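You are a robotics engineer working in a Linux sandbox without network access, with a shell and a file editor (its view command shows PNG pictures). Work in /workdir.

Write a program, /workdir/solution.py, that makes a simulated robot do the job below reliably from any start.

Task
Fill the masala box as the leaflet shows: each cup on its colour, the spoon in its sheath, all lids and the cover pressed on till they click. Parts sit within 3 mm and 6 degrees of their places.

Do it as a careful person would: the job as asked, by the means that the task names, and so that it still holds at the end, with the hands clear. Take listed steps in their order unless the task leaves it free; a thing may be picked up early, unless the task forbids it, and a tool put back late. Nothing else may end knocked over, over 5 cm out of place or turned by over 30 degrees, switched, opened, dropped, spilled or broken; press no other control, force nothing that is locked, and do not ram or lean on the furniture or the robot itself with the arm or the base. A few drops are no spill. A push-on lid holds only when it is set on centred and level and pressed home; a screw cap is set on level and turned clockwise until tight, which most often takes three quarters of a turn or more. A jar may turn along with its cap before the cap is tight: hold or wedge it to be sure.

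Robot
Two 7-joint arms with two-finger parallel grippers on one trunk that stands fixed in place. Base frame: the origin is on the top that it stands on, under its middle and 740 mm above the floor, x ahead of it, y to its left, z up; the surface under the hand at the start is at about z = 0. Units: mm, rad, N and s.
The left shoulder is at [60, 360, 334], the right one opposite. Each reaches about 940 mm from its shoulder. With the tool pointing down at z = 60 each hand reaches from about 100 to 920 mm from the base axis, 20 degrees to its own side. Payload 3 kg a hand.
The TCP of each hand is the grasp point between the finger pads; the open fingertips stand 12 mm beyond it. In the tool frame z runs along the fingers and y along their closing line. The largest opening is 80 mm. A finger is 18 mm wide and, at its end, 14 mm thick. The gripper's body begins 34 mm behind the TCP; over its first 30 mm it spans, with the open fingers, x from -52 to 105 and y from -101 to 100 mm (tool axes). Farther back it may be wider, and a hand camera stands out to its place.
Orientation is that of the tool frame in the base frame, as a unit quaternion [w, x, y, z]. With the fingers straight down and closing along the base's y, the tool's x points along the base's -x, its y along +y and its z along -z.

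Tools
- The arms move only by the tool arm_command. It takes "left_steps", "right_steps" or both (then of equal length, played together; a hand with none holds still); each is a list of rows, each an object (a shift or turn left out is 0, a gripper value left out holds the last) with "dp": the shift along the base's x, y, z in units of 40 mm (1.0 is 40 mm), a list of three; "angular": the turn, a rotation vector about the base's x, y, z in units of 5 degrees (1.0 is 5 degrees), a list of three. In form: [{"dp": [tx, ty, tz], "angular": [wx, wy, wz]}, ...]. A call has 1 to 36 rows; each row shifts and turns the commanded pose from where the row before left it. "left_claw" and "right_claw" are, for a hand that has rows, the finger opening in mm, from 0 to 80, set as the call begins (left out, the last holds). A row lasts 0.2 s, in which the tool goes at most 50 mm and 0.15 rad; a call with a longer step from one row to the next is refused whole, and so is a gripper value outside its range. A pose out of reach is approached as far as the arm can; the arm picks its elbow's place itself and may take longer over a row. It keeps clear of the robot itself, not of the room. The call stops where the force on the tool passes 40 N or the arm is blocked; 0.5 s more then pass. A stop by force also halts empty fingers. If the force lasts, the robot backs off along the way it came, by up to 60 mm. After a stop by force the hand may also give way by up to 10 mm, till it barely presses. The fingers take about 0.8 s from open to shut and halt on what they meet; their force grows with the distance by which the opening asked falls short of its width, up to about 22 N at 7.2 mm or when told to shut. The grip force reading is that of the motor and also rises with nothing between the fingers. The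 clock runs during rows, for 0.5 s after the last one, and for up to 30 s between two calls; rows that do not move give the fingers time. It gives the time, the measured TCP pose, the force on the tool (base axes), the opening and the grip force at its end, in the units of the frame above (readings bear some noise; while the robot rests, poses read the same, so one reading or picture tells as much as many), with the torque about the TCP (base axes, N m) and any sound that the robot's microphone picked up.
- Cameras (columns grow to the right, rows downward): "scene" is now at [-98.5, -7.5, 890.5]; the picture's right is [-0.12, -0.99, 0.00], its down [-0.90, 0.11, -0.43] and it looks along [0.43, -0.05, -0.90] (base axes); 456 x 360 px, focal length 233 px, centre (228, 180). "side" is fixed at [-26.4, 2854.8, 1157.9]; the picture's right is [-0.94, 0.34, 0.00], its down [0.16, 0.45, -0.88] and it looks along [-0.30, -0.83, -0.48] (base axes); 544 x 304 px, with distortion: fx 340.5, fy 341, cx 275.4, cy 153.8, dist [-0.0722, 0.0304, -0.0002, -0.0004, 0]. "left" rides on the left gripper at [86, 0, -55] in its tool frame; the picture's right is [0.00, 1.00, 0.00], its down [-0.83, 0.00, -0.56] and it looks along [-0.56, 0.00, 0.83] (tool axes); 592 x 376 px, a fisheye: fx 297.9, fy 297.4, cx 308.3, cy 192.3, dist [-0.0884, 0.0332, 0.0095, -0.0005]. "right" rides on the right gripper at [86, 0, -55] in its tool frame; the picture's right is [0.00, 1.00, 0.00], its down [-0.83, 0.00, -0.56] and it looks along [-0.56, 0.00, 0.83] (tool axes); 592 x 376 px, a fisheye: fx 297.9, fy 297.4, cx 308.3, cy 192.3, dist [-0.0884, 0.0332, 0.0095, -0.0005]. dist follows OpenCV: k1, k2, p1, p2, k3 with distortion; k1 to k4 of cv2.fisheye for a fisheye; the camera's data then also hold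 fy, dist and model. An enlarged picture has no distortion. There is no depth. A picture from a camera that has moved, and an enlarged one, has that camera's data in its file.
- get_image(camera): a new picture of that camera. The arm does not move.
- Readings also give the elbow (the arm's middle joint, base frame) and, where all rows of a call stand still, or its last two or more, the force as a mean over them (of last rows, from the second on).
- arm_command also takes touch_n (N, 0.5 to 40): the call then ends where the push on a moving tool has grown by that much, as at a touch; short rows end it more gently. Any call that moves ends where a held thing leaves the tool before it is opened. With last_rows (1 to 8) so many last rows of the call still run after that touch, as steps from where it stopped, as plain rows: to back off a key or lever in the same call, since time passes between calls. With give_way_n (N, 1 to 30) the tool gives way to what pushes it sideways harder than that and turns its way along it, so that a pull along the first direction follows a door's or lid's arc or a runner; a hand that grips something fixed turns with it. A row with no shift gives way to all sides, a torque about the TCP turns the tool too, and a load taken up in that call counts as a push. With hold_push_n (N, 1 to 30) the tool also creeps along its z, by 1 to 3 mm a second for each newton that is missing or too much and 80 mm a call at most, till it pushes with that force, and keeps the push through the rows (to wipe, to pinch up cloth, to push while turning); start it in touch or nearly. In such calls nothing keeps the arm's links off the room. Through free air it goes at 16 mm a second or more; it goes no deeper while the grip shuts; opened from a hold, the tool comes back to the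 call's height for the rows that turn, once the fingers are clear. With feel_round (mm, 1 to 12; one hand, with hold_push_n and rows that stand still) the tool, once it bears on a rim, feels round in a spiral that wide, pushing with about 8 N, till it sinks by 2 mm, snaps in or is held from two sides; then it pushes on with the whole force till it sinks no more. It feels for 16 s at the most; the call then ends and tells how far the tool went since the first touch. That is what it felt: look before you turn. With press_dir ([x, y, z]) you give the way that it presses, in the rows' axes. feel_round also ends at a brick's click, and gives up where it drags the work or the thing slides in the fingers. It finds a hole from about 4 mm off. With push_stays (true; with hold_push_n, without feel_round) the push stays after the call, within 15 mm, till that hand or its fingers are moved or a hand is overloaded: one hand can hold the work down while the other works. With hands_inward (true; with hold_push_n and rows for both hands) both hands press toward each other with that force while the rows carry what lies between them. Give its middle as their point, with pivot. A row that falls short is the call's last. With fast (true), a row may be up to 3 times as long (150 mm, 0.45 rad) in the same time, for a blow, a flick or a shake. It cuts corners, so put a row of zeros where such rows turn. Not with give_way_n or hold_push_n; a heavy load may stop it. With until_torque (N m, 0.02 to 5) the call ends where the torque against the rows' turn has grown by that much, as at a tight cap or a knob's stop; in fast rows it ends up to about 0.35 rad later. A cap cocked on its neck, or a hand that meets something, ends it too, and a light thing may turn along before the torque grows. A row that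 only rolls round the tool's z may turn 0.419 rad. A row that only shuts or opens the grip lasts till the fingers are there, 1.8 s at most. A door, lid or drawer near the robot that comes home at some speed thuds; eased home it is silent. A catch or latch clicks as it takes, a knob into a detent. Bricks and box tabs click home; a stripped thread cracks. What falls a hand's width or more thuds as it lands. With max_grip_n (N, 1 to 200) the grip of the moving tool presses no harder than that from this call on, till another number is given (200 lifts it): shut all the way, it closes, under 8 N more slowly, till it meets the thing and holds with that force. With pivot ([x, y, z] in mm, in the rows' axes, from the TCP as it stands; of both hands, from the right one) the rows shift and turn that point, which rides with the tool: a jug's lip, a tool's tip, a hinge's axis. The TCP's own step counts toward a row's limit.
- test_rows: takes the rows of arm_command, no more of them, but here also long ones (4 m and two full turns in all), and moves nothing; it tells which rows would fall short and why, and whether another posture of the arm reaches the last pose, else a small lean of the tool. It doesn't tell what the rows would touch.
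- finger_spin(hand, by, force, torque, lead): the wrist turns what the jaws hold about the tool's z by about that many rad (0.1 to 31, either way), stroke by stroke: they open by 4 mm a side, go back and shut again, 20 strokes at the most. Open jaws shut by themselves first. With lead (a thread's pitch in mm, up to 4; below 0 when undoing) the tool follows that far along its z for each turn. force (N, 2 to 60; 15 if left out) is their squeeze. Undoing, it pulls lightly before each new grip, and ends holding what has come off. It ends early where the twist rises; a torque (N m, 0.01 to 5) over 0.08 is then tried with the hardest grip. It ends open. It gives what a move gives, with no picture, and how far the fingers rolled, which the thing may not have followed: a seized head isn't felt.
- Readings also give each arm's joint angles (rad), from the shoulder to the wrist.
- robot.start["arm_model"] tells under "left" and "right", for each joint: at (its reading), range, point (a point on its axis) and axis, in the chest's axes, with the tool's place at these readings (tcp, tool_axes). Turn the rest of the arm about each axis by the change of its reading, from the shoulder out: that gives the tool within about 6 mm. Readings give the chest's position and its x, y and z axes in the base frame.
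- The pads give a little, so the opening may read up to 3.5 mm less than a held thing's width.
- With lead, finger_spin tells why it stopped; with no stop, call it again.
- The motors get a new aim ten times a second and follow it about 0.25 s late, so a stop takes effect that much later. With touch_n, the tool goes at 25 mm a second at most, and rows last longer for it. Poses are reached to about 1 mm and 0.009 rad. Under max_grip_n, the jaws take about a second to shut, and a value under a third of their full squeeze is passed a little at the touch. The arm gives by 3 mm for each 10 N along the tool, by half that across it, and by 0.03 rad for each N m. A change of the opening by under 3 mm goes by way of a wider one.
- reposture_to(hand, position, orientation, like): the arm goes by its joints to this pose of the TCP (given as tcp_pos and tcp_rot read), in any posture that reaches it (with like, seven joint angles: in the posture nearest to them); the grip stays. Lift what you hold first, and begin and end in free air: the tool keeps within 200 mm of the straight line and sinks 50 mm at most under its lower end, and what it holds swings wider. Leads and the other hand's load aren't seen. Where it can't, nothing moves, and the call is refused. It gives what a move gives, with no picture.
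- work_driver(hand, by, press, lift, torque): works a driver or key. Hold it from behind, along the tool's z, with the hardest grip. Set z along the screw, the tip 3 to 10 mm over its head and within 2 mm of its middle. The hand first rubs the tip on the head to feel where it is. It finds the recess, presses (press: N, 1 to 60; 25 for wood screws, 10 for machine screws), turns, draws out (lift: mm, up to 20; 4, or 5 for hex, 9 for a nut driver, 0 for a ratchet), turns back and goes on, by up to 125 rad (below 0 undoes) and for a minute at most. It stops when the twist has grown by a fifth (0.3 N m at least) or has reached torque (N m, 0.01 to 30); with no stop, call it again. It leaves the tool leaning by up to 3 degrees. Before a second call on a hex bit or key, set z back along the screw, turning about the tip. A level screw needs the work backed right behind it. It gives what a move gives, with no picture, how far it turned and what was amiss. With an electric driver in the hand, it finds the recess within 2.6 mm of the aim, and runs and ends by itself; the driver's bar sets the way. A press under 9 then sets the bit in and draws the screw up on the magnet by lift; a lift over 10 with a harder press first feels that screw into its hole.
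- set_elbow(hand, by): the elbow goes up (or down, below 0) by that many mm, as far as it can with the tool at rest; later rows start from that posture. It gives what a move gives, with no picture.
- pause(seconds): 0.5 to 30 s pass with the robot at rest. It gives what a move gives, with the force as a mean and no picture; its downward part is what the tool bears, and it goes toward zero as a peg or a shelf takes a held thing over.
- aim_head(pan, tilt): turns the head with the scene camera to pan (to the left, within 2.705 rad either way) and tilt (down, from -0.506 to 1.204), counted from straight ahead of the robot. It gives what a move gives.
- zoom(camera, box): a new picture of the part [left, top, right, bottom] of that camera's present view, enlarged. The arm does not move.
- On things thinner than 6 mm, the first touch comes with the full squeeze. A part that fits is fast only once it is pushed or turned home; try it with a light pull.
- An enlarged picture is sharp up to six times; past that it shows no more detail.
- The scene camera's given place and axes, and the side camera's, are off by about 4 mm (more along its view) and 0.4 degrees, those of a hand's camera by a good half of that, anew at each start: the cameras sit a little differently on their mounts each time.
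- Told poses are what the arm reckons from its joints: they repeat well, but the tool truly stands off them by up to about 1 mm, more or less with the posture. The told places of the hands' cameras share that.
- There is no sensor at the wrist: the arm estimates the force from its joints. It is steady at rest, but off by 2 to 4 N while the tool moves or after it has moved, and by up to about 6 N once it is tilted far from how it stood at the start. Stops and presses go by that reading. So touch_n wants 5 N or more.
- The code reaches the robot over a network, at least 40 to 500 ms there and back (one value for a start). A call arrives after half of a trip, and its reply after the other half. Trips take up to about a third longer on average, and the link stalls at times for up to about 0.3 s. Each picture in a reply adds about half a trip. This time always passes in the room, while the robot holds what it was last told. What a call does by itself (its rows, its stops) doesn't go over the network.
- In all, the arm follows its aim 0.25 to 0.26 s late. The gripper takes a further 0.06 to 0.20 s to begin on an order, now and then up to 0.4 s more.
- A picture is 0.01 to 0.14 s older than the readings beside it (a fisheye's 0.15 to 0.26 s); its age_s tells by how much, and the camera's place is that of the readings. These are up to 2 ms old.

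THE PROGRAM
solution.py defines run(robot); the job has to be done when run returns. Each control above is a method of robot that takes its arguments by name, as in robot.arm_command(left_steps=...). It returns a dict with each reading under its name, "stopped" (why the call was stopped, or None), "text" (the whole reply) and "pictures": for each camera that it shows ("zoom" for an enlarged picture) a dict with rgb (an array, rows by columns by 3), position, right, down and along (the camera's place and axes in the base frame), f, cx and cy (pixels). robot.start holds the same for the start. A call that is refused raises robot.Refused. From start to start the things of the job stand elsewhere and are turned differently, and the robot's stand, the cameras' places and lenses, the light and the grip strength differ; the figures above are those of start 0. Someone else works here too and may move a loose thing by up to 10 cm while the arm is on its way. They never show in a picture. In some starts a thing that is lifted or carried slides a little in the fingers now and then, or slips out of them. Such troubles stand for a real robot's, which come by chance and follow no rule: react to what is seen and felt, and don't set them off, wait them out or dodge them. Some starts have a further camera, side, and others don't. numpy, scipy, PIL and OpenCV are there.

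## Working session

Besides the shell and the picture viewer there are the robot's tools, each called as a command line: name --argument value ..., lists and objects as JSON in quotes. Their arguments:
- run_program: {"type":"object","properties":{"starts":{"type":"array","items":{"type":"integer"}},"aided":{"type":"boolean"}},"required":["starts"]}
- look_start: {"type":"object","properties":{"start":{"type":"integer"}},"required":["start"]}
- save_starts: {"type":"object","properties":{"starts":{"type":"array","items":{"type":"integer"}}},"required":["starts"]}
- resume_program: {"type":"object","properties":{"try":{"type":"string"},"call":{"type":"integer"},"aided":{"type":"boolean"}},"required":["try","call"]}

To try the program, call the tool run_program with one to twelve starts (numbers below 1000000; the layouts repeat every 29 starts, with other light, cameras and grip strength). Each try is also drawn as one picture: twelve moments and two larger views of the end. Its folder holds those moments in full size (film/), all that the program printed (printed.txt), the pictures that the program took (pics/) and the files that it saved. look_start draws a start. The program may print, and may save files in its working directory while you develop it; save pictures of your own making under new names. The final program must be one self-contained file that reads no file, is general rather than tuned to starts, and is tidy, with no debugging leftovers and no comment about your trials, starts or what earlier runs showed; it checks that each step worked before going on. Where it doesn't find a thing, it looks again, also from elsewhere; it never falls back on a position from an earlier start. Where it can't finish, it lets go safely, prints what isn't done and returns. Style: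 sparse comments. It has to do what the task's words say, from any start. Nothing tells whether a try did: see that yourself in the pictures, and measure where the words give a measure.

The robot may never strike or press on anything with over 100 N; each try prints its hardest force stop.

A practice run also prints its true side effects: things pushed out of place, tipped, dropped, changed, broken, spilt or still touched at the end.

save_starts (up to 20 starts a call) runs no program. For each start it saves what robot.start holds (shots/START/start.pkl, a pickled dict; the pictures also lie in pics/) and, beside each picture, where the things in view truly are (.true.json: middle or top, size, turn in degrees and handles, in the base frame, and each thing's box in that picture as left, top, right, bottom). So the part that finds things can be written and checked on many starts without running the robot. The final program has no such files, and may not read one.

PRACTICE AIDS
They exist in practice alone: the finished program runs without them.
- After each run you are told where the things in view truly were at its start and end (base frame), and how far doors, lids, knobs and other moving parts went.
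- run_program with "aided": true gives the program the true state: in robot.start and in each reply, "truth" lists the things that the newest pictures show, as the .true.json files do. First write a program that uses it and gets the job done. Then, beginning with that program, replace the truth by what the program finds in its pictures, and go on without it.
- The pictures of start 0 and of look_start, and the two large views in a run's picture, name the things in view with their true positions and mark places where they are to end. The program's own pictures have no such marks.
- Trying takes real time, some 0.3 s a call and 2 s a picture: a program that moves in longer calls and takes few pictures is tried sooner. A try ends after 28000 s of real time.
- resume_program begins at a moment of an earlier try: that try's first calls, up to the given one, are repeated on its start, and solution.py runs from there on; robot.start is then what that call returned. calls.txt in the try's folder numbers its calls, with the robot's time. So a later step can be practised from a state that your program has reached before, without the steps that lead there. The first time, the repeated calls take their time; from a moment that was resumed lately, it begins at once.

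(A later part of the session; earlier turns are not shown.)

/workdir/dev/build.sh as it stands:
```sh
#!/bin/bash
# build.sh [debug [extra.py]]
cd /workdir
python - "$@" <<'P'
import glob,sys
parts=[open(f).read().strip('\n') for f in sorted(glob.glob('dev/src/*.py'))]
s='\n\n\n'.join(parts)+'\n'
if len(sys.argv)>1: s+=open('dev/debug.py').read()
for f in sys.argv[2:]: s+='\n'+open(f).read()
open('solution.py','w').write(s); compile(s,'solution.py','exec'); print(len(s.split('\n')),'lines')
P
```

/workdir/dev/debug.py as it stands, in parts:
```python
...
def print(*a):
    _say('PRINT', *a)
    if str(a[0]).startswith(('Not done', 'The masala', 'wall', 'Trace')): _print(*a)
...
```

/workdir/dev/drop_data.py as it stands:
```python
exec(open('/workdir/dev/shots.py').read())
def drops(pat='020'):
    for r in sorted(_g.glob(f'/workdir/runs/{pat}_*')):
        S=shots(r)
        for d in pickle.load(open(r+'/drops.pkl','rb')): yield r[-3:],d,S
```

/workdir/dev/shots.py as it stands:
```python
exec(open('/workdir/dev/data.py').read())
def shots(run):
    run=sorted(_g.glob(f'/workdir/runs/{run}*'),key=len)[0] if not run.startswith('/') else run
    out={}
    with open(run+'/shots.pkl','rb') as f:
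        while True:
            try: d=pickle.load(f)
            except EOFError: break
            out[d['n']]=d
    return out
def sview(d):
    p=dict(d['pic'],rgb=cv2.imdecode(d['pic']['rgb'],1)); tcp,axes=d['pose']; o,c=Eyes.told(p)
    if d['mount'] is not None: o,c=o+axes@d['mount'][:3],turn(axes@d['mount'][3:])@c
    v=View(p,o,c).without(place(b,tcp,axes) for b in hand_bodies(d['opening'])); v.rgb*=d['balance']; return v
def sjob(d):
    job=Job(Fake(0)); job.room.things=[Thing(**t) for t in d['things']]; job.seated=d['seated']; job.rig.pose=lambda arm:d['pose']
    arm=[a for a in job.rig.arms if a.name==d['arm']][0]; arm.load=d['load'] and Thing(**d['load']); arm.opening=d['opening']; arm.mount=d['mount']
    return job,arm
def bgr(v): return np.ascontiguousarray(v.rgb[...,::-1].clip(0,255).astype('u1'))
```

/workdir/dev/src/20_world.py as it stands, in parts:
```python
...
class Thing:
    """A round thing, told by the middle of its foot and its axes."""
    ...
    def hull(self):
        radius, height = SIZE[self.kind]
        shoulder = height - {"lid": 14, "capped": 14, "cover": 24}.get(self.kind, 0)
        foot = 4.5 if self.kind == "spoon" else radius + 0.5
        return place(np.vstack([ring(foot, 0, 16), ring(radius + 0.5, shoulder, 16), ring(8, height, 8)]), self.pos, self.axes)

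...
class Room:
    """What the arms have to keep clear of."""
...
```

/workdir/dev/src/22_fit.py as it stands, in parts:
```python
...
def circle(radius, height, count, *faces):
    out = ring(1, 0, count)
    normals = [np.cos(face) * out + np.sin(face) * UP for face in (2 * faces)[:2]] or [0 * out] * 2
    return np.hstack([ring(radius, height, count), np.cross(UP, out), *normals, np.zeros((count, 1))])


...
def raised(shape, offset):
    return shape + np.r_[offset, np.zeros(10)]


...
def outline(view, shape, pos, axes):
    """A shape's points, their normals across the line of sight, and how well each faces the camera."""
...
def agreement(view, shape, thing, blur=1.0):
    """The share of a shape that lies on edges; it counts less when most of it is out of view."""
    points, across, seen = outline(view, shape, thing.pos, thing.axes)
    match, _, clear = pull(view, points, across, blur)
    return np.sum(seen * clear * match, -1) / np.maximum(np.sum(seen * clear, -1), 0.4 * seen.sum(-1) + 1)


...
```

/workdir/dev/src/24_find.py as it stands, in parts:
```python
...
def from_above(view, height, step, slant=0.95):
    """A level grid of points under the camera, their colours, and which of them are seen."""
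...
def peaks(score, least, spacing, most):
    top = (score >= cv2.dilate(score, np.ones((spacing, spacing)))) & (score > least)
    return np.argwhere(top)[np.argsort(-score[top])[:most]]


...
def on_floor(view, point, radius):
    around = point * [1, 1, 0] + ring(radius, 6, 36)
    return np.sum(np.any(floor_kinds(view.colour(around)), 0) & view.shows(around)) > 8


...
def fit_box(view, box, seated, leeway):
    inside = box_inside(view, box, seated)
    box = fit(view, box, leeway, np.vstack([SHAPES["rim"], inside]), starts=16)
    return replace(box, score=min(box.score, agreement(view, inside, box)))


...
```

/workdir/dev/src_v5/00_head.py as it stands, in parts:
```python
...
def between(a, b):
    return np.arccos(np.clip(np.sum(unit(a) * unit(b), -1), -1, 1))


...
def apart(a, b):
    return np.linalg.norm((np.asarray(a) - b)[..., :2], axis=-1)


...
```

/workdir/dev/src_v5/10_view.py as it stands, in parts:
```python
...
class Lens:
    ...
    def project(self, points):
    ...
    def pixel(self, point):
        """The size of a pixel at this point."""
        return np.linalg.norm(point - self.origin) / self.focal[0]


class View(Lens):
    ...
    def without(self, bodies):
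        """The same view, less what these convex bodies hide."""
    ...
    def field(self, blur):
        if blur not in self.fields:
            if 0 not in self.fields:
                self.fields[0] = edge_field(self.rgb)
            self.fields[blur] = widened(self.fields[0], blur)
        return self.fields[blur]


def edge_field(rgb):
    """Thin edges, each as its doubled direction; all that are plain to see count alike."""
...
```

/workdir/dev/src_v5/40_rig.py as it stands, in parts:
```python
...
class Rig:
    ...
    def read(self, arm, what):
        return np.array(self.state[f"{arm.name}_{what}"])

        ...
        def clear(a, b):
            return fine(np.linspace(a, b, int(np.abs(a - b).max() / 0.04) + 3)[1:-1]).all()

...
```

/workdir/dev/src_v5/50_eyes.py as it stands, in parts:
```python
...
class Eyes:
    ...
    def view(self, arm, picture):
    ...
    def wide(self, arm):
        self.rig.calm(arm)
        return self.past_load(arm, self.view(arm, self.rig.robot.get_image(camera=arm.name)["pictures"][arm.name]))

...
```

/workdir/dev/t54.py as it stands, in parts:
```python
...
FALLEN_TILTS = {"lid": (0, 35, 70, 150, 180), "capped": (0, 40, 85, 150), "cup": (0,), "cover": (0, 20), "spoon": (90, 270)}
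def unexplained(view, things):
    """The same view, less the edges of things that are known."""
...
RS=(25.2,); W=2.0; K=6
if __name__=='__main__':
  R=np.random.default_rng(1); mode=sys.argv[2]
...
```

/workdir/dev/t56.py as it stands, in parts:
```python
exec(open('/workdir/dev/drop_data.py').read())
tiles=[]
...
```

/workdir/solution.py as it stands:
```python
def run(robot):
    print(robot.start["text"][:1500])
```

View /workdir/dev/a.png

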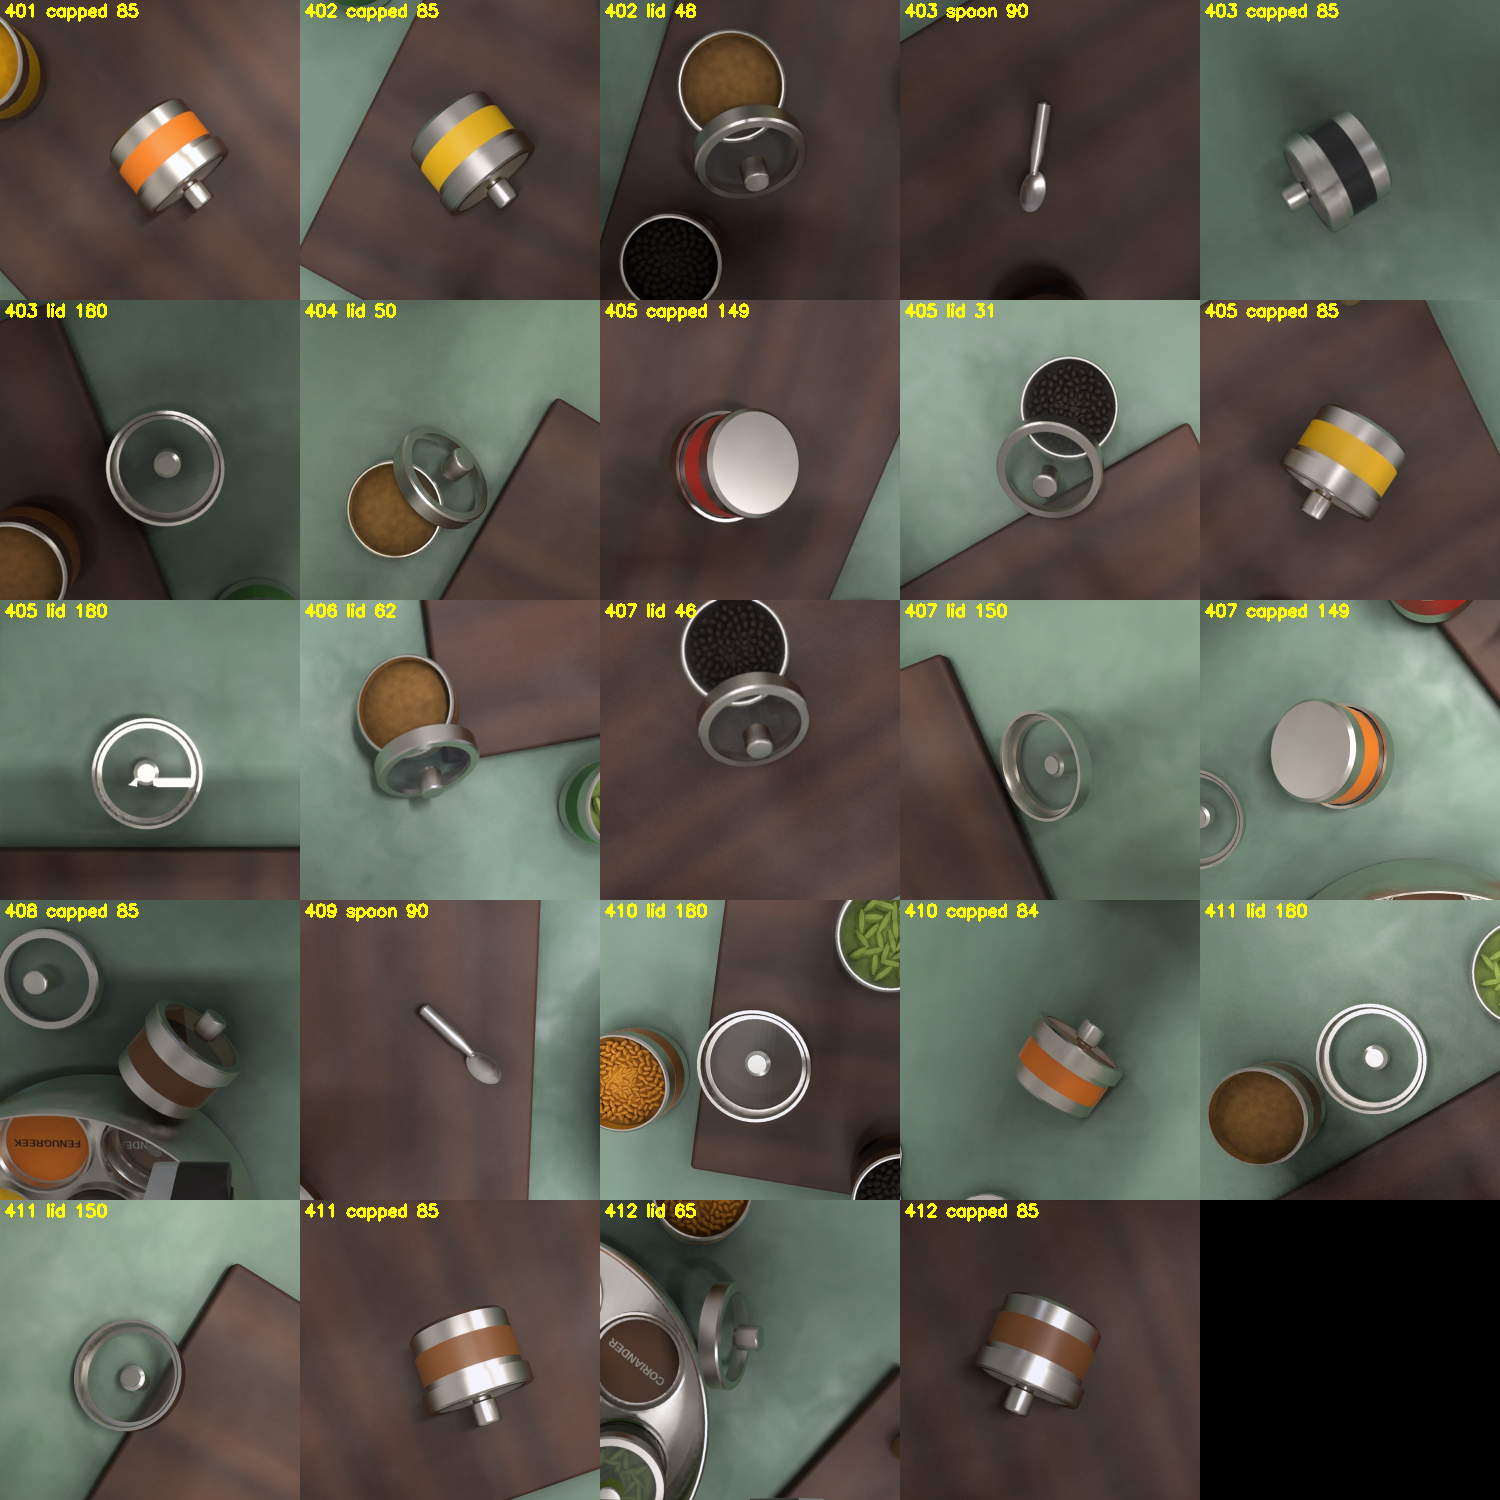

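```bash
cd /workdir; cp -r dev/src dev/src_v6; dev/build.sh; cat dev/core.py | head -30; cat > dev/t57.py <<'E'
exec(open('/workdir/dev/drop_data.py').read())
def odd_places(view, room):
    """Where edges of all directions gather that belong to no known thing."""
    points, rgb, seen = from_above(view.without([t.hull() for t in room.things]), 20, 1.5, 0.85)
    edges = edge_field(rgb) * (cv2.erode(seen.astype(np.uint8), np.ones((5, 5))) * (room.gap(points + 100 * UP) > 0))[..., None]
    mixed = cv2.GaussianBlur(np.linalg.norm(edges, axis=-1), None, 12) - np.linalg.norm(cv2.GaussianBlur(edges, None, 12), axis=-1)
    return [(points[i, j], mixed[i,j]) for i, j in peaks(mixed, 0.004, 31, 12) if on_floor(view, points[i, j], 45)]
if __name__=='__main__':
  for r,d,S in drops():
    t=d['true']; k=d['kind']
    if not t: continue
    s=S[d['wide']]; wide=sview(s); c=np.array(t['centre'],float); t0=time.time()
    things=[Thing(**u) for u in s['things']]; box=[u for u in things if u.kind=='box'][0]
    if apart(c,box.pos)<100: continue
    for u in things:
        if u.spice=='x': u.kind='capped'; u.pos=u.pos-[0,0,8]
    room=Room(things,leaflet=(900,0,0),back_wall=800,right_wall=-940)
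    P=[p for p in odd_places(wide,room) if apart(p[0],d['at'])<200]
    print(r,k,d['tag'],t['tilt'],' '.join('%s%.0f:%.3f'%('*' if apart(p,c)<32 else '',apart(p,c),m) for p,m in P))
E
python dev/t57.py
```

```text
1661 lines
import glob as _g, pickle, time, os, sys
for _f in sorted(_g.glob('/workdir/dev/src/*.py')): exec(compile(open(_f).read(),_f,'exec'))
np.set_printoptions(precision=2,suppress=True,linewidth=160)
def truth_things(T):
    out=[]
    for t in T:
        k={'masala box':'box','cup lid':'lid','spice spoon':'spoon','window cover':'cover'}.get(t['name'],'cup' if t['name'].endswith(' cup') else None)
        if k: out.append(Thing(k,np.array(t['centre'])-[0,0,SIZE[k][1]/2],axes=rot(2,np.radians(t['yaw']+90)),spice=t['name'].split()[0] if k=='cup' else None))
    return out
def all_truth(s):
    import json
    seen={}
    for f in _g.glob(f'/workdir/shots/{s%29}/pics/*.true.json'):
        for t in json.load(open(f))['things']: seen[(t['name'],tuple(t['centre']))]=t
    return list(seen.values())
OFFS={s:0 for s in (0,7,11,20,23)}; OFFS.update({s:-200 for s in (2,6,10,14,15,18,22,24,25)}); OFFS[27]=-150
def truth_room(s):
    o=OFFS.get(s%29,-100); dx=-50 if s%29==27 else 0
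    return Room(truth_things(all_truth(s)),800+dx,-720+o,(545+dx,-255+o,165+o))
class Fake:
    Refused=RuntimeError
    def __init__(s,n): s.start=pickle.load(open(f'/workdir/shots/{n}/start.pkl','rb'))
def which_start(robot):
    p=np.array(robot.start['left_tcp_pos'])
    box=[t for t in robot.start['truth'] if t['name']=='salt cup'][0]['centre']
    return min(range(29),key=lambda s:np.linalg.norm(np.array([t for t in all_truth(s) if t['name']=='salt cup'][0]['centre'])-box))
def extra(s): return [l for l in s['text'].split('\n') if not l.startswith(('left_','right_','chest','head','time','left j','right j'))]
def park(rig,arm):
    p=np.array([380,560,380.]) if arm.name=='left' else np.array([390,-470,400.])
    rig.travel(arm,rig.postures(arm,[Approach(tool_down(0),p,p)],nearness=0)[0][2])
401 capped table 85 *14:0.142 128:0.074 131:0.070 164:0.066 101:0.062 101:0.062 148:0.049 166:0.042 171:0.039 129:0.029 172:0.028
402 capped table 85 *25:0.136 219:0.075 108:0.074 77:0.056 138:0.052 131:0.047 132:0.044 147:0.036
402 lid cup 48 *14:0.128 120:0.071 142:0.070 126:0.057 178:0.054 177:0.053 176:0.040 129:0.024 169:0.022
403 spoon table 90 179:0.135 110:0.092 135:0.086 177:0.080 46:0.080 *26:0.070 180:0.047
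403 capped table 85 *26:0.117 *29:0.104 149:0.072 120:0.054 139:0.039 102:0.035 164:0.031
403 lid cup 17 *18:0.159 105:0.100 100:0.088 118:0.058 187:0.044 95:0.036 135:0.032 110:0.029
403 lid table 180 *12:0.187 92:0.102 135:0.094 85:0.063 86:0.057 117:0.050 206:0.045 160:0.036 174:0.035
403 capped table 0 *16:0.172 104:0.073 153:0.067 122:0.054 112:0.053 174:0.026
403 lid table 0 *17:0.128 137:0.091 213:0.089 86:0.079 100:0.073 149:0.069 130:0.034 169:0.013
404 lid cup 50 *10:0.136 57:0.111 102:0.104 62:0.103 188:0.095 134:0.079 104:0.054 193:0.049 199:0.043
405 capped table 149 *9:0.138 53:0.108 42:0.104 162:0.073 153:0.069 163:0.062 106:0.056 105:0.050
405 lid cup 31 *17:0.147 83:0.090 90:0.086 122:0.085 194:0.077 147:0.073 93:0.068 70:0.050 189:0.043
405 capped table 85 *30:0.134 231:0.098 181:0.086 78:0.085 107:0.080 141:0.044 219:0.040 117:0.038
405 lid table 180 *19:0.154 *21:0.144 180:0.134 123:0.095 96:0.089 146:0.086 95:0.074 173:0.065 188:0.028 141:0.022
405 lid cup 17 *17:0.151 160:0.083 130:0.076 95:0.072 143:0.067 159:0.054 123:0.033
406 capped table 0 *6:0.199 98:0.161 187:0.149 118:0.111 193:0.092 88:0.091 114:0.081 85:0.081 112:0.070
406 lid cup 62 *15:0.098 102:0.095 92:0.065 118:0.060 152:0.052 91:0.052
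407 lid box 180 *14:0.172 *13:0.172 143:0.081 161:0.081 99:0.074
407 lid cup 46 *21:0.165 *12:0.163 197:0.143 143:0.119 129:0.112 127:0.111 194:0.111 78:0.107 137:0.097 112:0.081
407 lid table 150 *17:0.125 89:0.092 61:0.080 136:0.063 94:0.056 163:0.052 126:0.043 139:0.042 169:0.022 211:0.018
407 capped table 0 *12:0.144 *15:0.139 113:0.120 209:0.090 144:0.069 86:0.060 172:0.053
407 capped table 149 *14:0.111 94:0.069 181:0.057 133:0.044 206:0.033 138:0.021
408 capped table 85 *27:0.134 *24:0.126 131:0.118 196:0.098 254:0.076 202:0.066 141:0.032 135:0.028 108:0.027
409 spoon table 90 212:0.112 182:0.108 133:0.104 145:0.101 152:0.093 85:0.082 *23:0.076 *19:0.072 97:0.068 199:0.049 83:0.048
409 lid cup 0 *20:0.147 189:0.108 139:0.091 158:0.050 135:0.041 172:0.037 117:0.025
410 lid cup 180 *9:0.157 145:0.144 145:0.079 107:0.050 191:0.036
410 capped table 84 136:0.154 *23:0.147 156:0.140 183:0.110 242:0.063 211:0.063 119:0.041
411 lid cup 180 *8:0.187 88:0.143 78:0.143 209:0.123 178:0.113 94:0.106 136:0.093 123:0.079
411 lid table 150 *20:0.166 174:0.092 118:0.037 200:0.025 137:0.023
411 capped table 0 *19:0.195 249:0.154 184:0.139 78:0.138 200:0.135 93:0.118 169:0.118 93:0.117
411 capped table 85 *7:0.157 187:0.095 110:0.087 132:0.052 133:0.033
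412 lid cup 65 *10:0.099 105:0.090 239:0.033
412 capped table 85 *11:0.165 109:0.110 110:0.086 95:0.079 161:0.075 178:0.066 152:0.052 183:0.050 146:0.047 183:0.045
```

```bash
cd /workdir; sed -i 's|^    mixed = cv2.Gauss|    edges *= np.sum(edges ** 2, -1, keepdims=True) ** 2\n    mixed = cv2.Gauss|; s/peaks(mixed, 0.004, 31, 12)/peaks(mixed, 0.004, 41, 7)/' dev/t57.py; python dev/t57.py
```

```text
401 capped table 85 *11:0.101 195:0.010 110:0.008 110:0.005 155:0.005
402 capped table 85 *12:0.095 114:0.036 206:0.013 103:0.009
402 lid cup 48 *3:0.079 180:0.027 133:0.024 127:0.009 139:0.007
403 spoon table 90 178:0.076 164:0.033
403 capped table 85 *18:0.067 154:0.027 173:0.017 205:0.009
403 lid cup 17 *16:0.122 115:0.009
403 lid table 180 *8:0.140 93:0.046 139:0.012 186:0.006
403 capped table 0 *16:0.135 99:0.035 162:0.032
403 lid table 0 *13:0.103 219:0.041 112:0.028 124:0.012 149:0.008 128:0.008
404 lid cup 50 *6:0.093 112:0.037 136:0.012 137:0.004
405 capped table 149 *17:0.072 160:0.017 140:0.010 124:0.007
405 lid cup 31 *9:0.095 79:0.045 194:0.019 136:0.012 97:0.011 146:0.010
405 capped table 85 *17:0.096 233:0.050 120:0.035 107:0.017
405 lid table 180 *15:0.123 178:0.079 127:0.050 198:0.031 160:0.028
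405 lid cup 17 *16:0.125 128:0.036 152:0.012 141:0.010
406 capped table 0 *7:0.141 100:0.075 188:0.035 107:0.019 129:0.010 193:0.009
406 lid cup 62 *11:0.068 123:0.013
407 lid box 180 *12:0.112 160:0.016
407 lid cup 46 *6:0.106 200:0.079 201:0.051 183:0.037 137:0.018 118:0.017
407 lid table 150 *20:0.093 83:0.052 171:0.009 192:0.007 200:0.007 163:0.007
407 capped table 0 *17:0.116 122:0.021 154:0.008
407 capped table 149 *10:0.082 122:0.019
408 capped table 85 *26:0.091 134:0.079 199:0.067 278:0.020
409 spoon table 90 91:0.035 *26:0.030 110:0.017 123:0.015 207:0.014
409 lid cup 0 *13:0.126 194:0.050 106:0.007
410 lid cup 180 *8:0.123 146:0.086
410 capped table 84 137:0.108 *22:0.085 183:0.069
411 lid cup 180 *2:0.130 174:0.051 128:0.038 208:0.025 125:0.005
411 lid table 150 *16:0.102 173:0.064
411 capped table 0 *14:0.139 249:0.082 204:0.053 97:0.048
411 capped table 85 *11:0.125 188:0.041 117:0.038
412 lid cup 65 *2:0.066 107:0.055 198:0.005
412 capped table 85 *8:0.129 149:0.038 112:0.011 175:0.008 186:0.006 163:0.005
```

```bash
cd /workdir; cat > dev/t58.py <<'E'
exec(open('/workdir/dev/t57.py').read().split("if __name__")[0])
tiles=[]
for r,d,S in drops():
    t=d['true']; k=d['kind']
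    if not t or (r,k,d['tag']) not in [('403','spoon','table'),('409','spoon','table'),('410','capped','table'),('406','capped','table')]: continue
    s=S[d['wide']]; wide=sview(s); c=np.array(t['centre'],float)
    things=[Thing(**u) for u in s['things']]
    for u in things:
        if u.spice=='x': u.kind='capped'; u.pos=u.pos-[0,0,8]
    room=Room(things,leaflet=(900,0,0),back_wall=800,right_wall=-940)
    v=wide.without([u.hull() for u in things]); im=(bgr(wide)*(0.5+0.5*v.clear[...,None])).astype('u1')
    for p,m in odd_places(wide,room):
        uv=tuple(wide.project(p).astype(int).tolist()); cv2.circle(im,uv,4,(0,0,255),1); cv2.putText(im,'%.0f'%(m*1000),uv,0,0.45,(0,255,255),1)
    tiles.append(cv2.resize(im,None,fx=1.3,fy=1.3))
cv2.imwrite('dev/a.png',np.vstack([np.hstack(tiles[i:i+2]) for i in (0,2)]))
E
python dev/t58.py
```

```text
(no output)
```

View /workdir/dev/a.png

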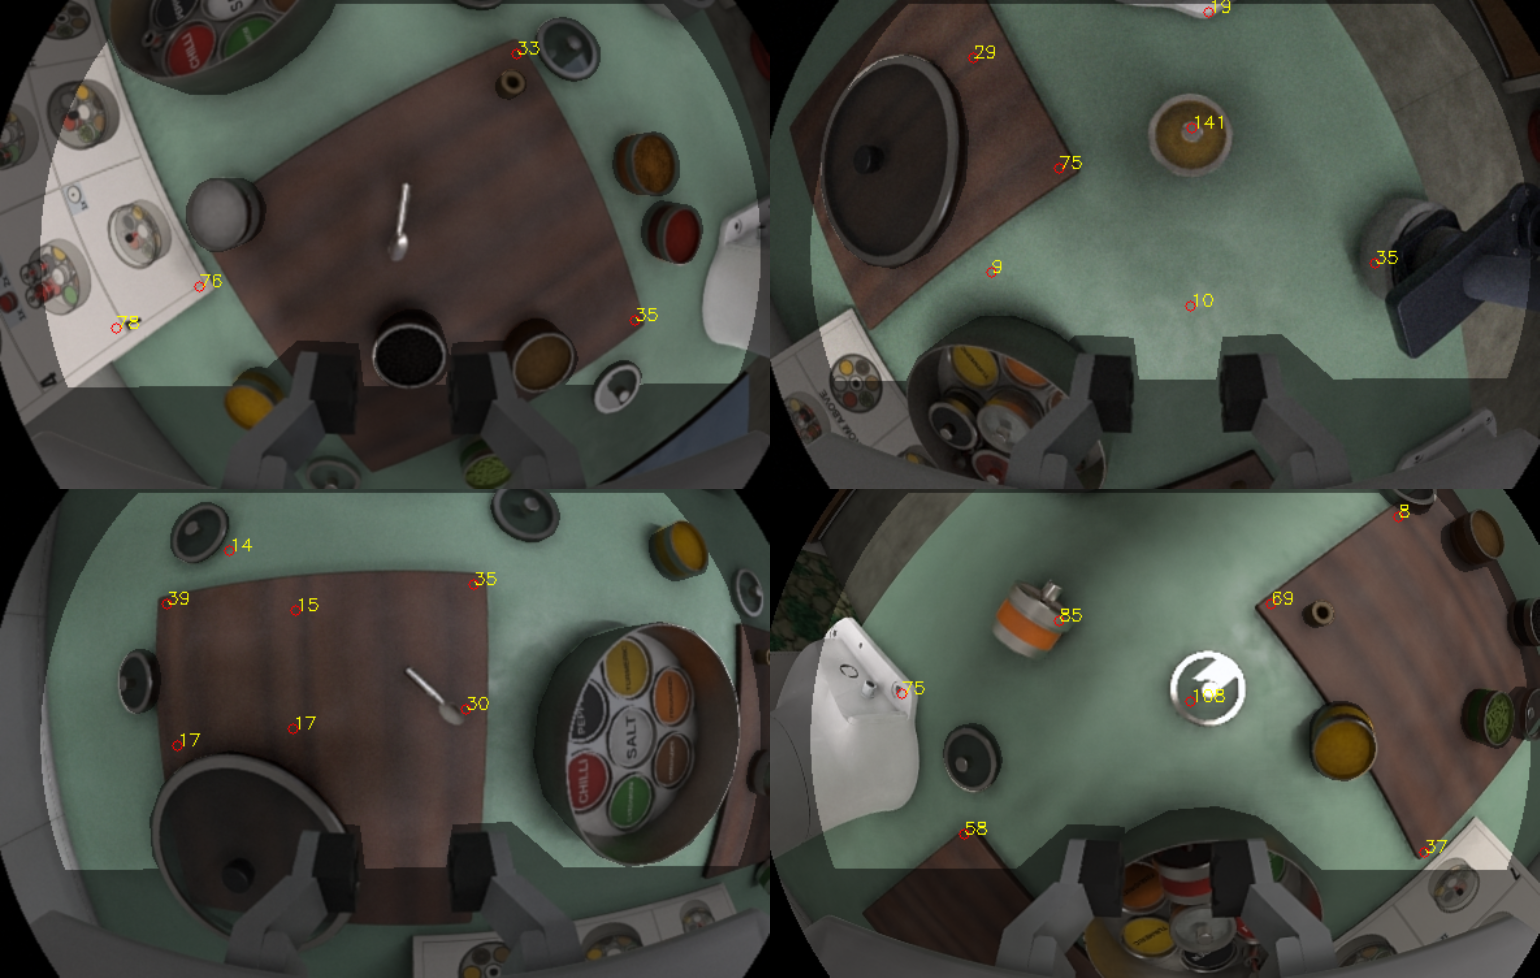

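```bash
cd /workdir; cat > dev/t59.py <<'E'
exec(open('/workdir/dev/t54.py').read().split("if __name__")[0])
def any_way_up(view, kind, spot, reach=25, count=10000):
    shape, found = ALL_ROUND[kind], []
    blur = 2.0 ** max(np.round(np.log2(1.2 / view.pixel(spot))), 0)
    body = Thing(kind, np.zeros(3)).hull()
    for tilt in FALLEN_TILTS[kind]:
        axes = rot(2, RANDOM.uniform(-np.pi, np.pi, count)) @ rot(1, np.radians(RANDOM.normal(tilt, 5, count)))
        pos = spot + RANDOM.uniform(-reach, reach, (count, 3)) - SIZE[kind][1] / 2 * axes[..., 2]
        pos[:, 2] = RANDOM.choice([0, 0, 4, 8, 12, 12, 30, 45, 60], count) - (axes[:, 2] @ body.T).min(1)
        rough = agreement(view, shape[::5], Thing(kind, pos, axes), blur)
        found += [fit(view, Thing(kind, pos[i], axes[i]), [6, 6, 14, 0.25, 0.25, 0.25], shape, starts=12) for i in np.argsort(-rough)[:K]]
    found.sort(key=lambda t: -t.score)
    return sorted([fit(view, t, [3, 3, 8, 0.15, 0.15, 0.1], shape, starts=24) for t in found[:6]], key=lambda t: -t.score)
if __name__=='__main__':
  R=np.random.default_rng(1)
  for r,d,S in drops():
    t=d['true']; k=d['kind']
    if k+':'+d['tag'] not in sys.argv[1] or not t: continue
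    s=S[d['wide']]; c=np.array(t['centre'],float); t0=time.time()
    things=[Thing(**u) for u in s['things']]; box=[u for u in things if u.kind=='box'][0]
    things=[u for u in things if u.spice!='x']+[Thing('capped',box.pos+box.axes@SEATS[sp]) for sp in s['seated']]
    h=18.5 if k=='capped' else SIZE[k][1]/2; line=f"{r} {k} {d['tag']} z{c[2]:.0f} t{t['tilt']}"
    for z in d['zooms']:
        v=unexplained(sview(S[z]),things); F=any_way_up(v,k,c+R.uniform(-15,15,3)); f=F[0]
        other=[g for g in F if between(g.axis,f.axis)>0.35]
        line+=f" | s{f.score:.2f} {(f.at(h)-c).round(0)} t{np.degrees(f.tilt):.0f}"+(f" (alt {other[0].score:.2f} t{np.degrees(other[0].tilt):.0f})" if other else '')
    print(line,'%.0fs'%(time.time()-t0),flush=True)
E
(python dev/t59.py "capped:table spoon:table capped:box" > dev/o1.txt &  python dev/t59.py "lid:cup lid:table lid:box" > dev/o2.txt; wait); cat dev/o1.txt dev/o2.txt
```

```text
401 capped table z40 t85 | s0.65 [1. 0. 1.] t85 (alt 0.25 t83) | s0.59 [1. 1. 2.] t85 (alt 0.33 t95) 5s
402 capped table z40 t85 | s0.66 [-1.  1.  2.] t85 (alt 0.25 t169) | s0.65 [-0.  0.  1.] t85 (alt 0.29 t154) 5s
403 spoon table z16 t90 | s0.54 [ 0. -1. -6.] t81 | s0.45 [ -4.   4. -16.] t73 (alt 0.29 t76) 2s
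403 capped table z28 t85 | s0.54 [0. 0. 3.] t85 (alt 0.27 t94) 3s
403 capped table z31 t0 | s0.67 [ 0.  1. -2.] t2 2s
404 capped box z32 t84 | s0.58 [-0.  0.  3.] t84 (alt 0.34 t170) | s0.44 [-1.  1.  0.] t85 (alt 0.36 t139) 8s
405 capped box z30 t0 | s0.57 [-1. -0. -2.] t1 | s0.62 [-1. -1. -1.] t1 6s
405 capped table z45 t149 | s0.74 [0. 0. 1.] t149 | s0.66 [-0. -0.  1.] t148 6s
405 capped table z40 t85 | s0.64 [1. 1. 3.] t85 (alt 0.33 t92) | s0.66 [-0.  0.  1.] t85 6s
406 capped table z19 t0 | s0.80 [ 0.  0. -2.] t0 | s0.69 [ 0.  1. -1.] t1 5s
407 capped table z19 t0 | s0.55 [-3.  2. -6.] t1 2s
407 capped table z33 t149 | s0.74 [-0.  0.  1.] t149 | s0.42 [-2.  5.  9.] t158 6s
408 capped table z28 t85 | s0.61 [0. 0. 2.] t86 (alt 0.29 t160) | s0.54 [-0.  0.  1.] t86 (alt 0.31 t97) 7s
409 spoon table z16 t90 | s0.58 [-2. -3. 11.] t67 (alt 0.55 t93) | s0.58 [ -1.  -5. -10.] t95 2s
410 capped box z32 t84 | s0.27 [-9.  9.  2.] t90 (alt 0.26 t152) | s0.27 [30. 30. 30.] t87 (alt 0.23 t156) 8s
410 capped table z28 t84 | s0.62 [ 0. -1.  2.] t84 3s
411 capped box z34 t74 | s0.35 [12.  5. 23.] t152 (alt 0.29 t5) | s0.49 [ 1. -0.  1.] t74 (alt 0.26 t147) 8s
411 capped table z31 t0 | s0.81 [-0. -0. -2.] t1 | s0.69 [-0. -1. -1.] t1 7s
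411 capped table z40 t85 | s0.61 [2. 0. 3.] t84 (alt 0.20 t163) | s0.55 [ 1. -0.  1.] t85 (alt 0.31 t145) 7s
412 capped table z40 t85 | s0.61 [-1. -3.  4.] t84 (alt 0.24 t133) | s0.58 [-1. -1.  1.] t85 (alt 0.26 t151) 6s
401 lid box z33 t90 | s0.46 [-6.  4. -1.] t79 (alt 0.28 t9) | s0.46 [-14.   3.   9.] t66 (alt 0.33 t40) 6s
402 lid box z78 t0 | s0.59 [-0.  1. -2.] t1 (alt 0.49 t179) | s0.75 [ 0.  1. -1.] t0 6s
402 lid cup z42 t48 | s0.71 [ 0.  1. -2.] t48 | s0.43 [ 0.  1. -1.] t48 (alt 0.34 t72) 6s
403 lid box z17 t150 | s0.51 [ 0.  1. -1.] t149 (alt 0.43 t18) | s0.34 [-7. -1.  4.] t167 (alt 0.32 t24) 6s
403 lid cup z20 t17 | s0.75 [-1. -1. -3.] t17 | s0.76 [-1. -0. -1.] t17 5s
403 lid table z12 t180 | s0.77 [-1. -1.  0.] t180 3s
403 lid table z24 t0 | s0.51 [ 0.  1. -4.] t3 | s0.79 [ 1.  1. -1.] t0 5s
404 lid cup z30 t50 | s0.40 [-3. -8. -2.] t54 (alt 0.37 t51) 3s
405 lid cup z37 t31 | s0.78 [-0.  1. -1.] t31 (alt 0.46 t143) | s0.54 [-1.  0. -0.] t31 (alt 0.34 t65) 6s
405 lid table z12 t180 | s0.80 [ 0.  1. -0.] t179 | s0.65 [0. 1. 0.] t180 5s
405 lid cup z20 t17 | s0.78 [-0.  1. -3.] t17 | s0.73 [ 0.  1. -1.] t17 5s
406 lid box z17 t150 | s0.55 [-1.  0.  1.] t149 (alt 0.50 t13) | s0.40 [23. 26. 12.] t75 (alt 0.35 t29) 7s
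406 lid cup z32 t62 | s0.45 [-0.  0. -1.] t62 | s0.43 [  8.  10. -21.] t72 7s
407 lid box z12 t180 | s0.72 [-2.  0.  0.] t180 | s0.63 [-2.  0.  0.] t180 7s
407 lid cup z42 t46 | s0.73 [-2.  0. -2.] t46 (alt 0.35 t128) | s0.43 [-2. -0. -1.] t46 (alt 0.39 t71) 7s
407 lid table z13 t150 | s0.58 [-0. -0. -0.] t150 (alt 0.43 t69) | s0.49 [-0. -0.  1.] t150 (alt 0.36 t29) 7s
408 lid box z17 t150 | s0.60 [ 1. -0. -0.] t150 (alt 0.52 t9) | s0.55 [-39. -16.  80.] t55 (alt 0.31 t35) 7s
409 lid box z17 t149 | s0.55 [-1. -0.  0.] t150 (alt 0.46 t36) | s0.49 [-1.  0.  0.] t149 (alt 0.40 t10) 7s
409 lid cup z24 t0 | s0.53 [-2.  1. -3.] t4 (alt 0.51 t179) | s0.82 [-1.  0. -0.] t0 6s
410 lid cup z24 t180 | s0.77 [0. 0. 0.] t180 | s0.65 [0. 0. 1.] t180 6s
411 lid cup z12 t180 | s0.78 [ 0.  1. -0.] t180 (alt 0.63 t14) | s0.65 [ 0. -0.  0.] t179 (alt 0.50 t2) 6s
411 lid table z13 t150 | s0.68 [ 1. -0. -0.] t149 (alt 0.56 t8) | s0.57 [ 1. -1. -0.] t149 (alt 0.40 t69) 7s
412 lid box z61 t11 | s0.48 [ 1.  1. -1.] t13 (alt 0.35 t180) | s0.49 [ 0.  1. -1.] t11 (alt 0.32 t67) 6s
412 lid cup z31 t65 | s0.48 [-0.  2. -0.] t66 (alt 0.43 t88) 3s
```

```bash
cd /workdir; cat > dev/t60.py <<'E'
exec(open('/workdir/dev/t59.py').read().split("if __name__")[0])
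tiles=[]
for r,d,S in drops():
    t=d['true']; k=d['kind']
    if d['tag']!='box' or not t or 'box' not in d: continue
    s=S[d['wide']]; c=np.array(t['centre'],float); t0=time.time()
    things=[Thing(**u) for u in s['things']]; box=[u for u in things if u.kind=='box'][0]
    v0=sview(S[d['box']]); b2=fit_box(v0,box,s['seated'],[10,10,1,0,0,0.15])
    things=[b2]+[Thing('capped',b2.pos+b2.axes@SEATS[sp]) for sp in s['seated']]
    v=unexplained(v0,things); e=np.linalg.norm(v.field(0),axis=-1)
    im=bgr(v0)//2; im[...,1]=np.maximum(im[...,1],(cv2.dilate(e,np.ones((2,2)))*255).astype('u1'))
    im=cv2.resize(im,(390,390),interpolation=cv2.INTER_AREA); cv2.putText(im,f"{r} {k} {t['tilt']} {b2.score:.2f} {apart(b2.pos,box.pos):.0f}",(4,16),0,0.55,(0,255,255),2); tiles.append(im)
while len(tiles)%4: tiles.append(0*tiles[0])
cv2.imwrite('dev/a.png',np.vstack([np.hstack(tiles[i:i+4]) for i in range(0,len(tiles),4)]))
E
python dev/t60.py
```

```text
Traceback (most recent call last):
  File "/workdir/dev/t60.py", line 1, in <module>
    exec(open('/workdir/dev/t59.py').read().split("if __name__")[0])
    ~~~~^^^^^^^^^^^^^^^^^^^^^^^^^^^^^^^^^^^^^^^^^^^^^^^^^^^^^^^^^^^^
  File "<string>", line 1
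    exec(open('/workdir/dev/t54.py').read().split("
                                                  ^
SyntaxError: unterminated string literal (detected at line 1)
```

View /workdir/dev/a.png

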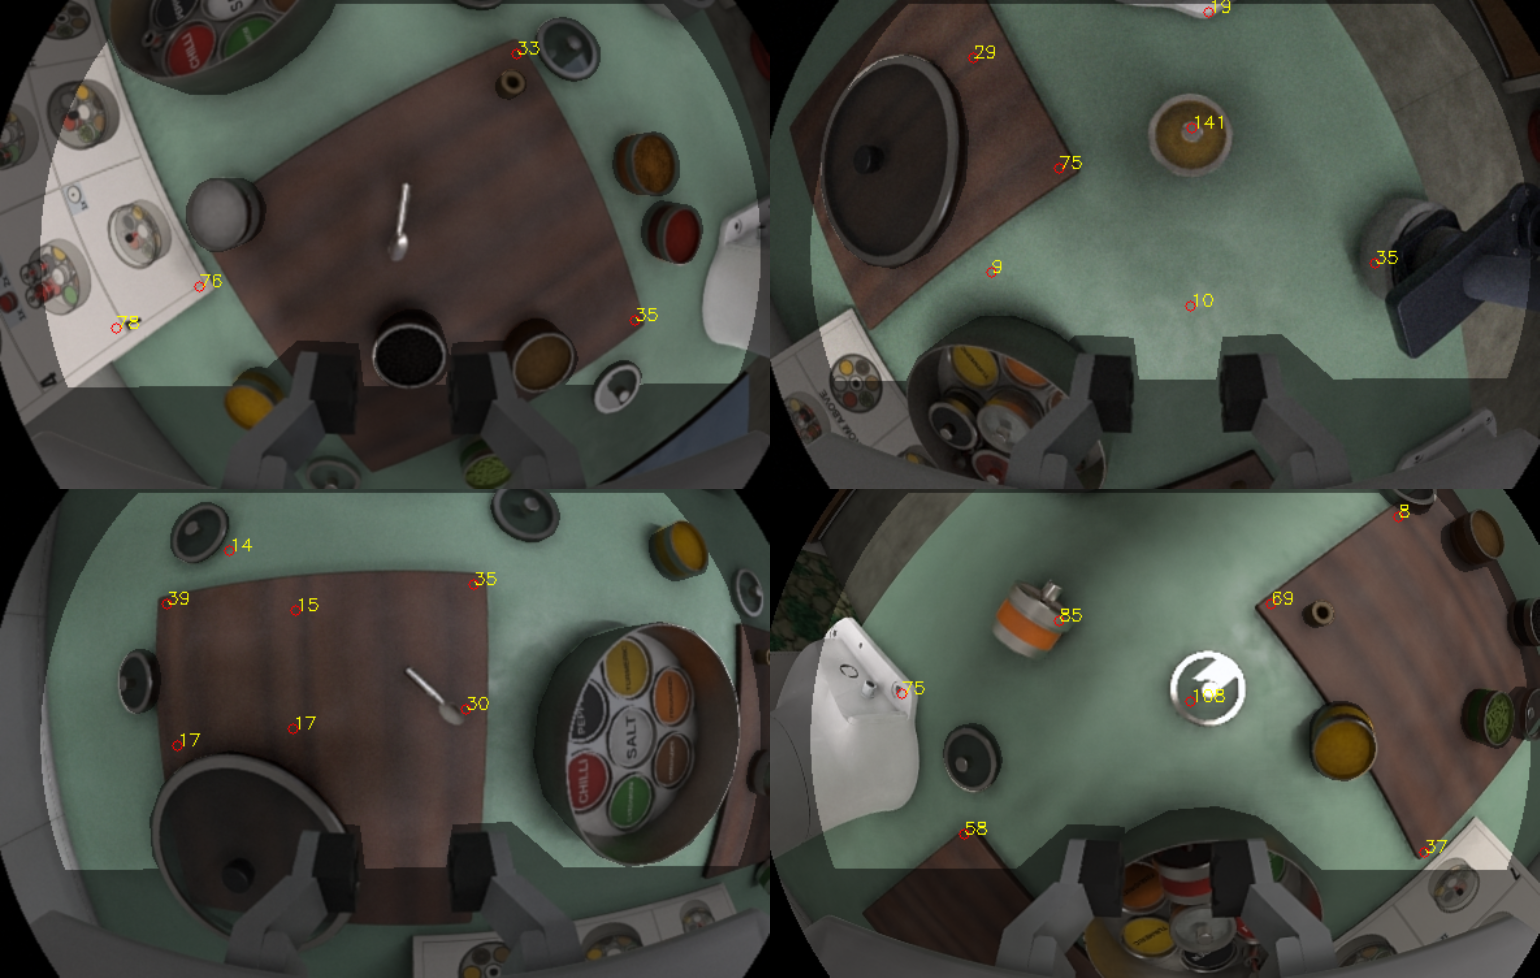

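```bash
cd /workdir; sed -i '1s/.*/exec(open("\/workdir\/dev\/t59.py").read().rsplit("if __name__",1)[0])/' dev/t60.py; sed -i 's/(390,390)/(330,330)/' dev/t60.py; python dev/t60.py && echo ok
```

```text
ok
```

View /workdir/dev/a.png

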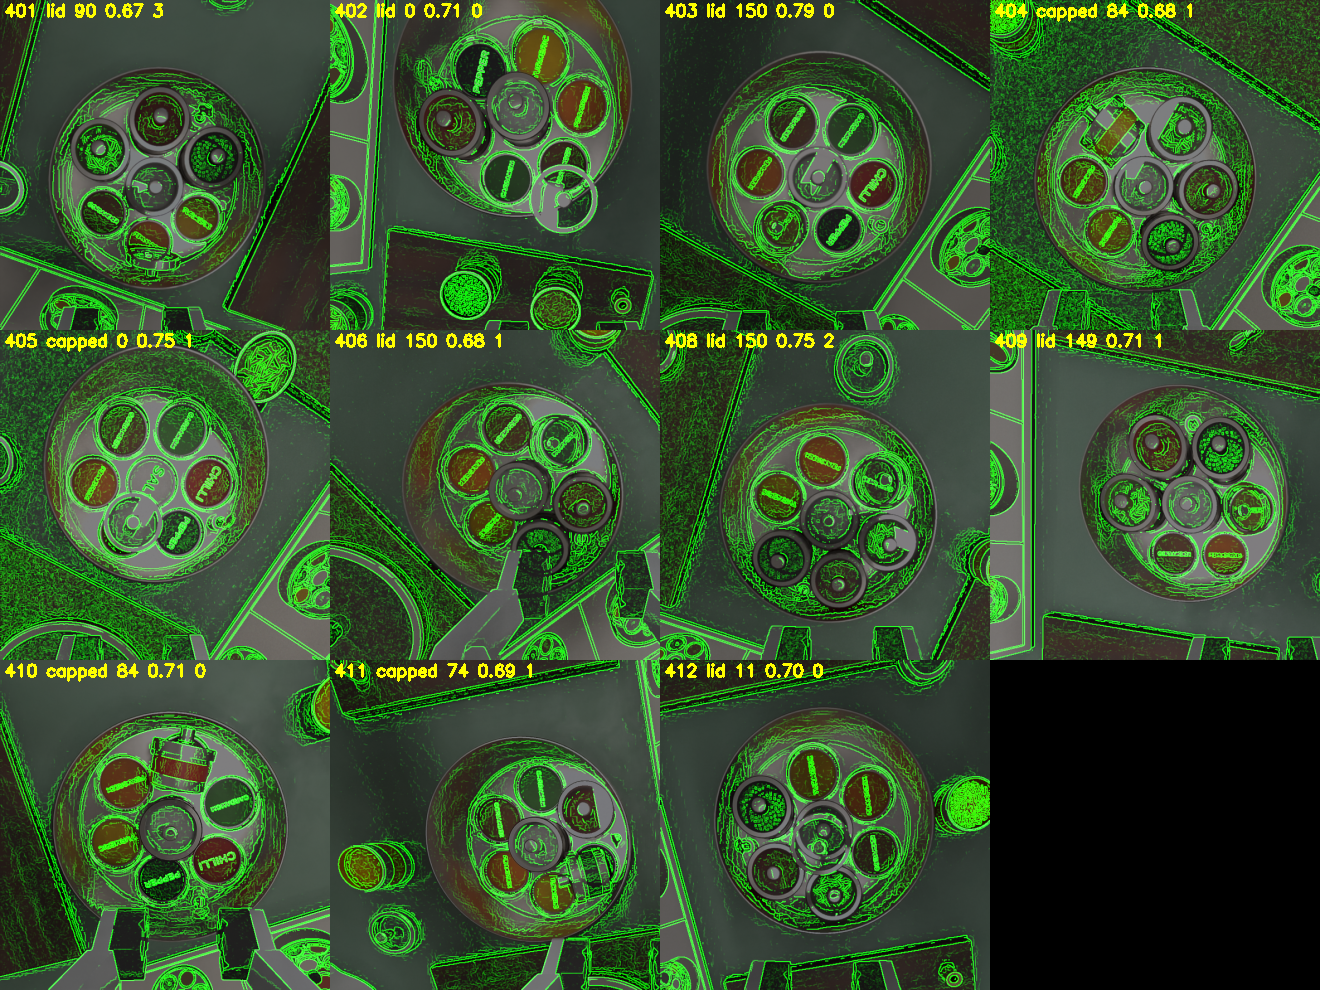

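```bash
cd /workdir; cat > dev/t61.py <<'E'
exec(open("/workdir/dev/t59.py").read().rsplit("if __name__",1)[0])
def unexplained(view, things):
    view, keep = copy(view), np.ones(view.clear.shape, np.uint8)
    for thing in things:
        shape = np.vstack([SHAPES["rim"], circle(98,4,72), *(raised(circle(r,h,24), seat) for seat in SEATS.values() for r,h in ((25.2,0),(27.3,5),(29.3,5),(29.3,0)))]) if thing.kind == "box" else SHAPES[thing.kind]
        points, _, seen = outline(view, shape, thing.pos, thing.axes)
        along = (4.5 if thing.kind in ('box','cover') else 3.3) * shape[:, 3:6] @ thing.axes.T
        dashes = view.project(np.stack([points - along, points + along], 1)[seen > 0]).round().astype(np.int32)
        cv2.polylines(keep, dashes, False, 0, int(W / view.pixel(thing.pos)) + 1)
    view.fields = {0: edge_field(view.rgb) * keep[..., None]}
    return view
for r,d,S in drops():
    t=d['true']; k=d['kind']
    if d['tag']!='box' or not t or 'box' not in d or k!=sys.argv[1]: continue
    s=S[d['wide']]; c=np.array(t['centre'],float); t0=time.time()
    things=[Thing(**u) for u in s['things']]; box=[u for u in things if u.kind=='box'][0]
    v0=sview(S[d['box']]); b2=fit_box(v0,box,s['seated'],[10,10,1,0,0,0.15])
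    things=[b2]+[Thing('capped',b2.pos+b2.axes@SEATS[sp]) for sp in s['seated']]
    v=unexplained(v0,things); h=18.5 if k=='capped' else SIZE[k][1]/2
    F=[any_way_up(v,k,b2.pos+b2.axes@p,30)[0] for p in SEATS.values()]
    F.sort(key=lambda f:-f.score)
    low=lambda f:f.hull()[:,2].min()
    pen=lambda f:min([u.gap(f.at(15)[None])[0] for u in things[1:]],default=99)
    print(r,k,t['tilt'],'z',c[2],' | '.join(f"s{f.score:.2f} d{np.linalg.norm(f.at(h)-c):.0f} t{np.degrees(f.tilt):.0f} low{low(f):.0f} pen{pen(f):.0f}" for f in F[:4]),flush=True)
E
(python dev/t61.py capped > dev/o1.txt &  python dev/t61.py lid > dev/o2.txt; wait); cat dev/o1.txt dev/o2.txt
```

```text
404 capped 84 z 32.0 s0.35 d2 t84 low2 pen26 | s0.24 d158 t74 low52 pen28 | s0.23 d130 t154 low-5 pen-7 | s0.23 d153 t153 low43 pen37
405 capped 0 z 30.0 s0.52 d4 t4 low6 pen99 | s0.29 d158 t56 low71 pen99 | s0.27 d26 t148 low21 pen99 | s0.22 d61 t163 low-19 pen99
410 capped 84 z 32.0 s0.38 d8 t81 low7 pen27 | s0.28 d142 t40 low55 pen49 | s0.27 d140 t75 low51 pen51 | s0.25 d130 t143 low42 pen48
411 capped 74 z 34.0 s0.26 d32 t79 low0 pen32 | s0.26 d94 t71 low47 pen60 | s0.25 d86 t151 low17 pen11 | s0.20 d81 t147 low38 pen18
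401 lid 90 z 33.0 s0.45 d60 t67 low49 pen68 | s0.44 d91 t80 low78 pen60 | s0.41 d111 t63 low52 pen45 | s0.39 d158 t71 low57 pen33
402 lid 0 z 78.0 s0.46 d3 t10 low59 pen69 | s0.36 d175 t59 low21 pen53 | s0.34 d176 t68 low11 pen66 | s0.34 d154 t64 low58 pen33
403 lid 150 z 17.0 s0.45 d137 t74 low28 pen58 | s0.41 d90 t65 low71 pen76 | s0.38 d164 t66 low10 pen67 | s0.36 d80 t86 low18 pen-9
406 lid 150 z 17.0 s0.69 d142 t65 low63 pen39 | s0.60 d162 t50 low67 pen72 | s0.42 d133 t65 low64 pen43 | s0.38 d90 t71 low2 pen67
408 lid 150 z 17.0 s0.47 d0 t154 low3 pen37 | s0.43 d156 t68 low46 pen56 | s0.41 d149 t72 low60 pen36 | s0.36 d106 t78 low8 pen58
409 lid 149 z 17.0 s0.42 d112 t77 low10 pen59 | s0.41 d97 t85 low34 pen58 | s0.39 d113 t62 low51 pen27 | s0.36 d2 t9 low-1 pen26
412 lid 11 z 61.0 s0.42 d108 t77 low-14 pen57 | s0.36 d58 t84 low-10 pen-13 | s0.36 d3 t11 low41 pen4 | s0.35 d111 t72 low2 pen36
```

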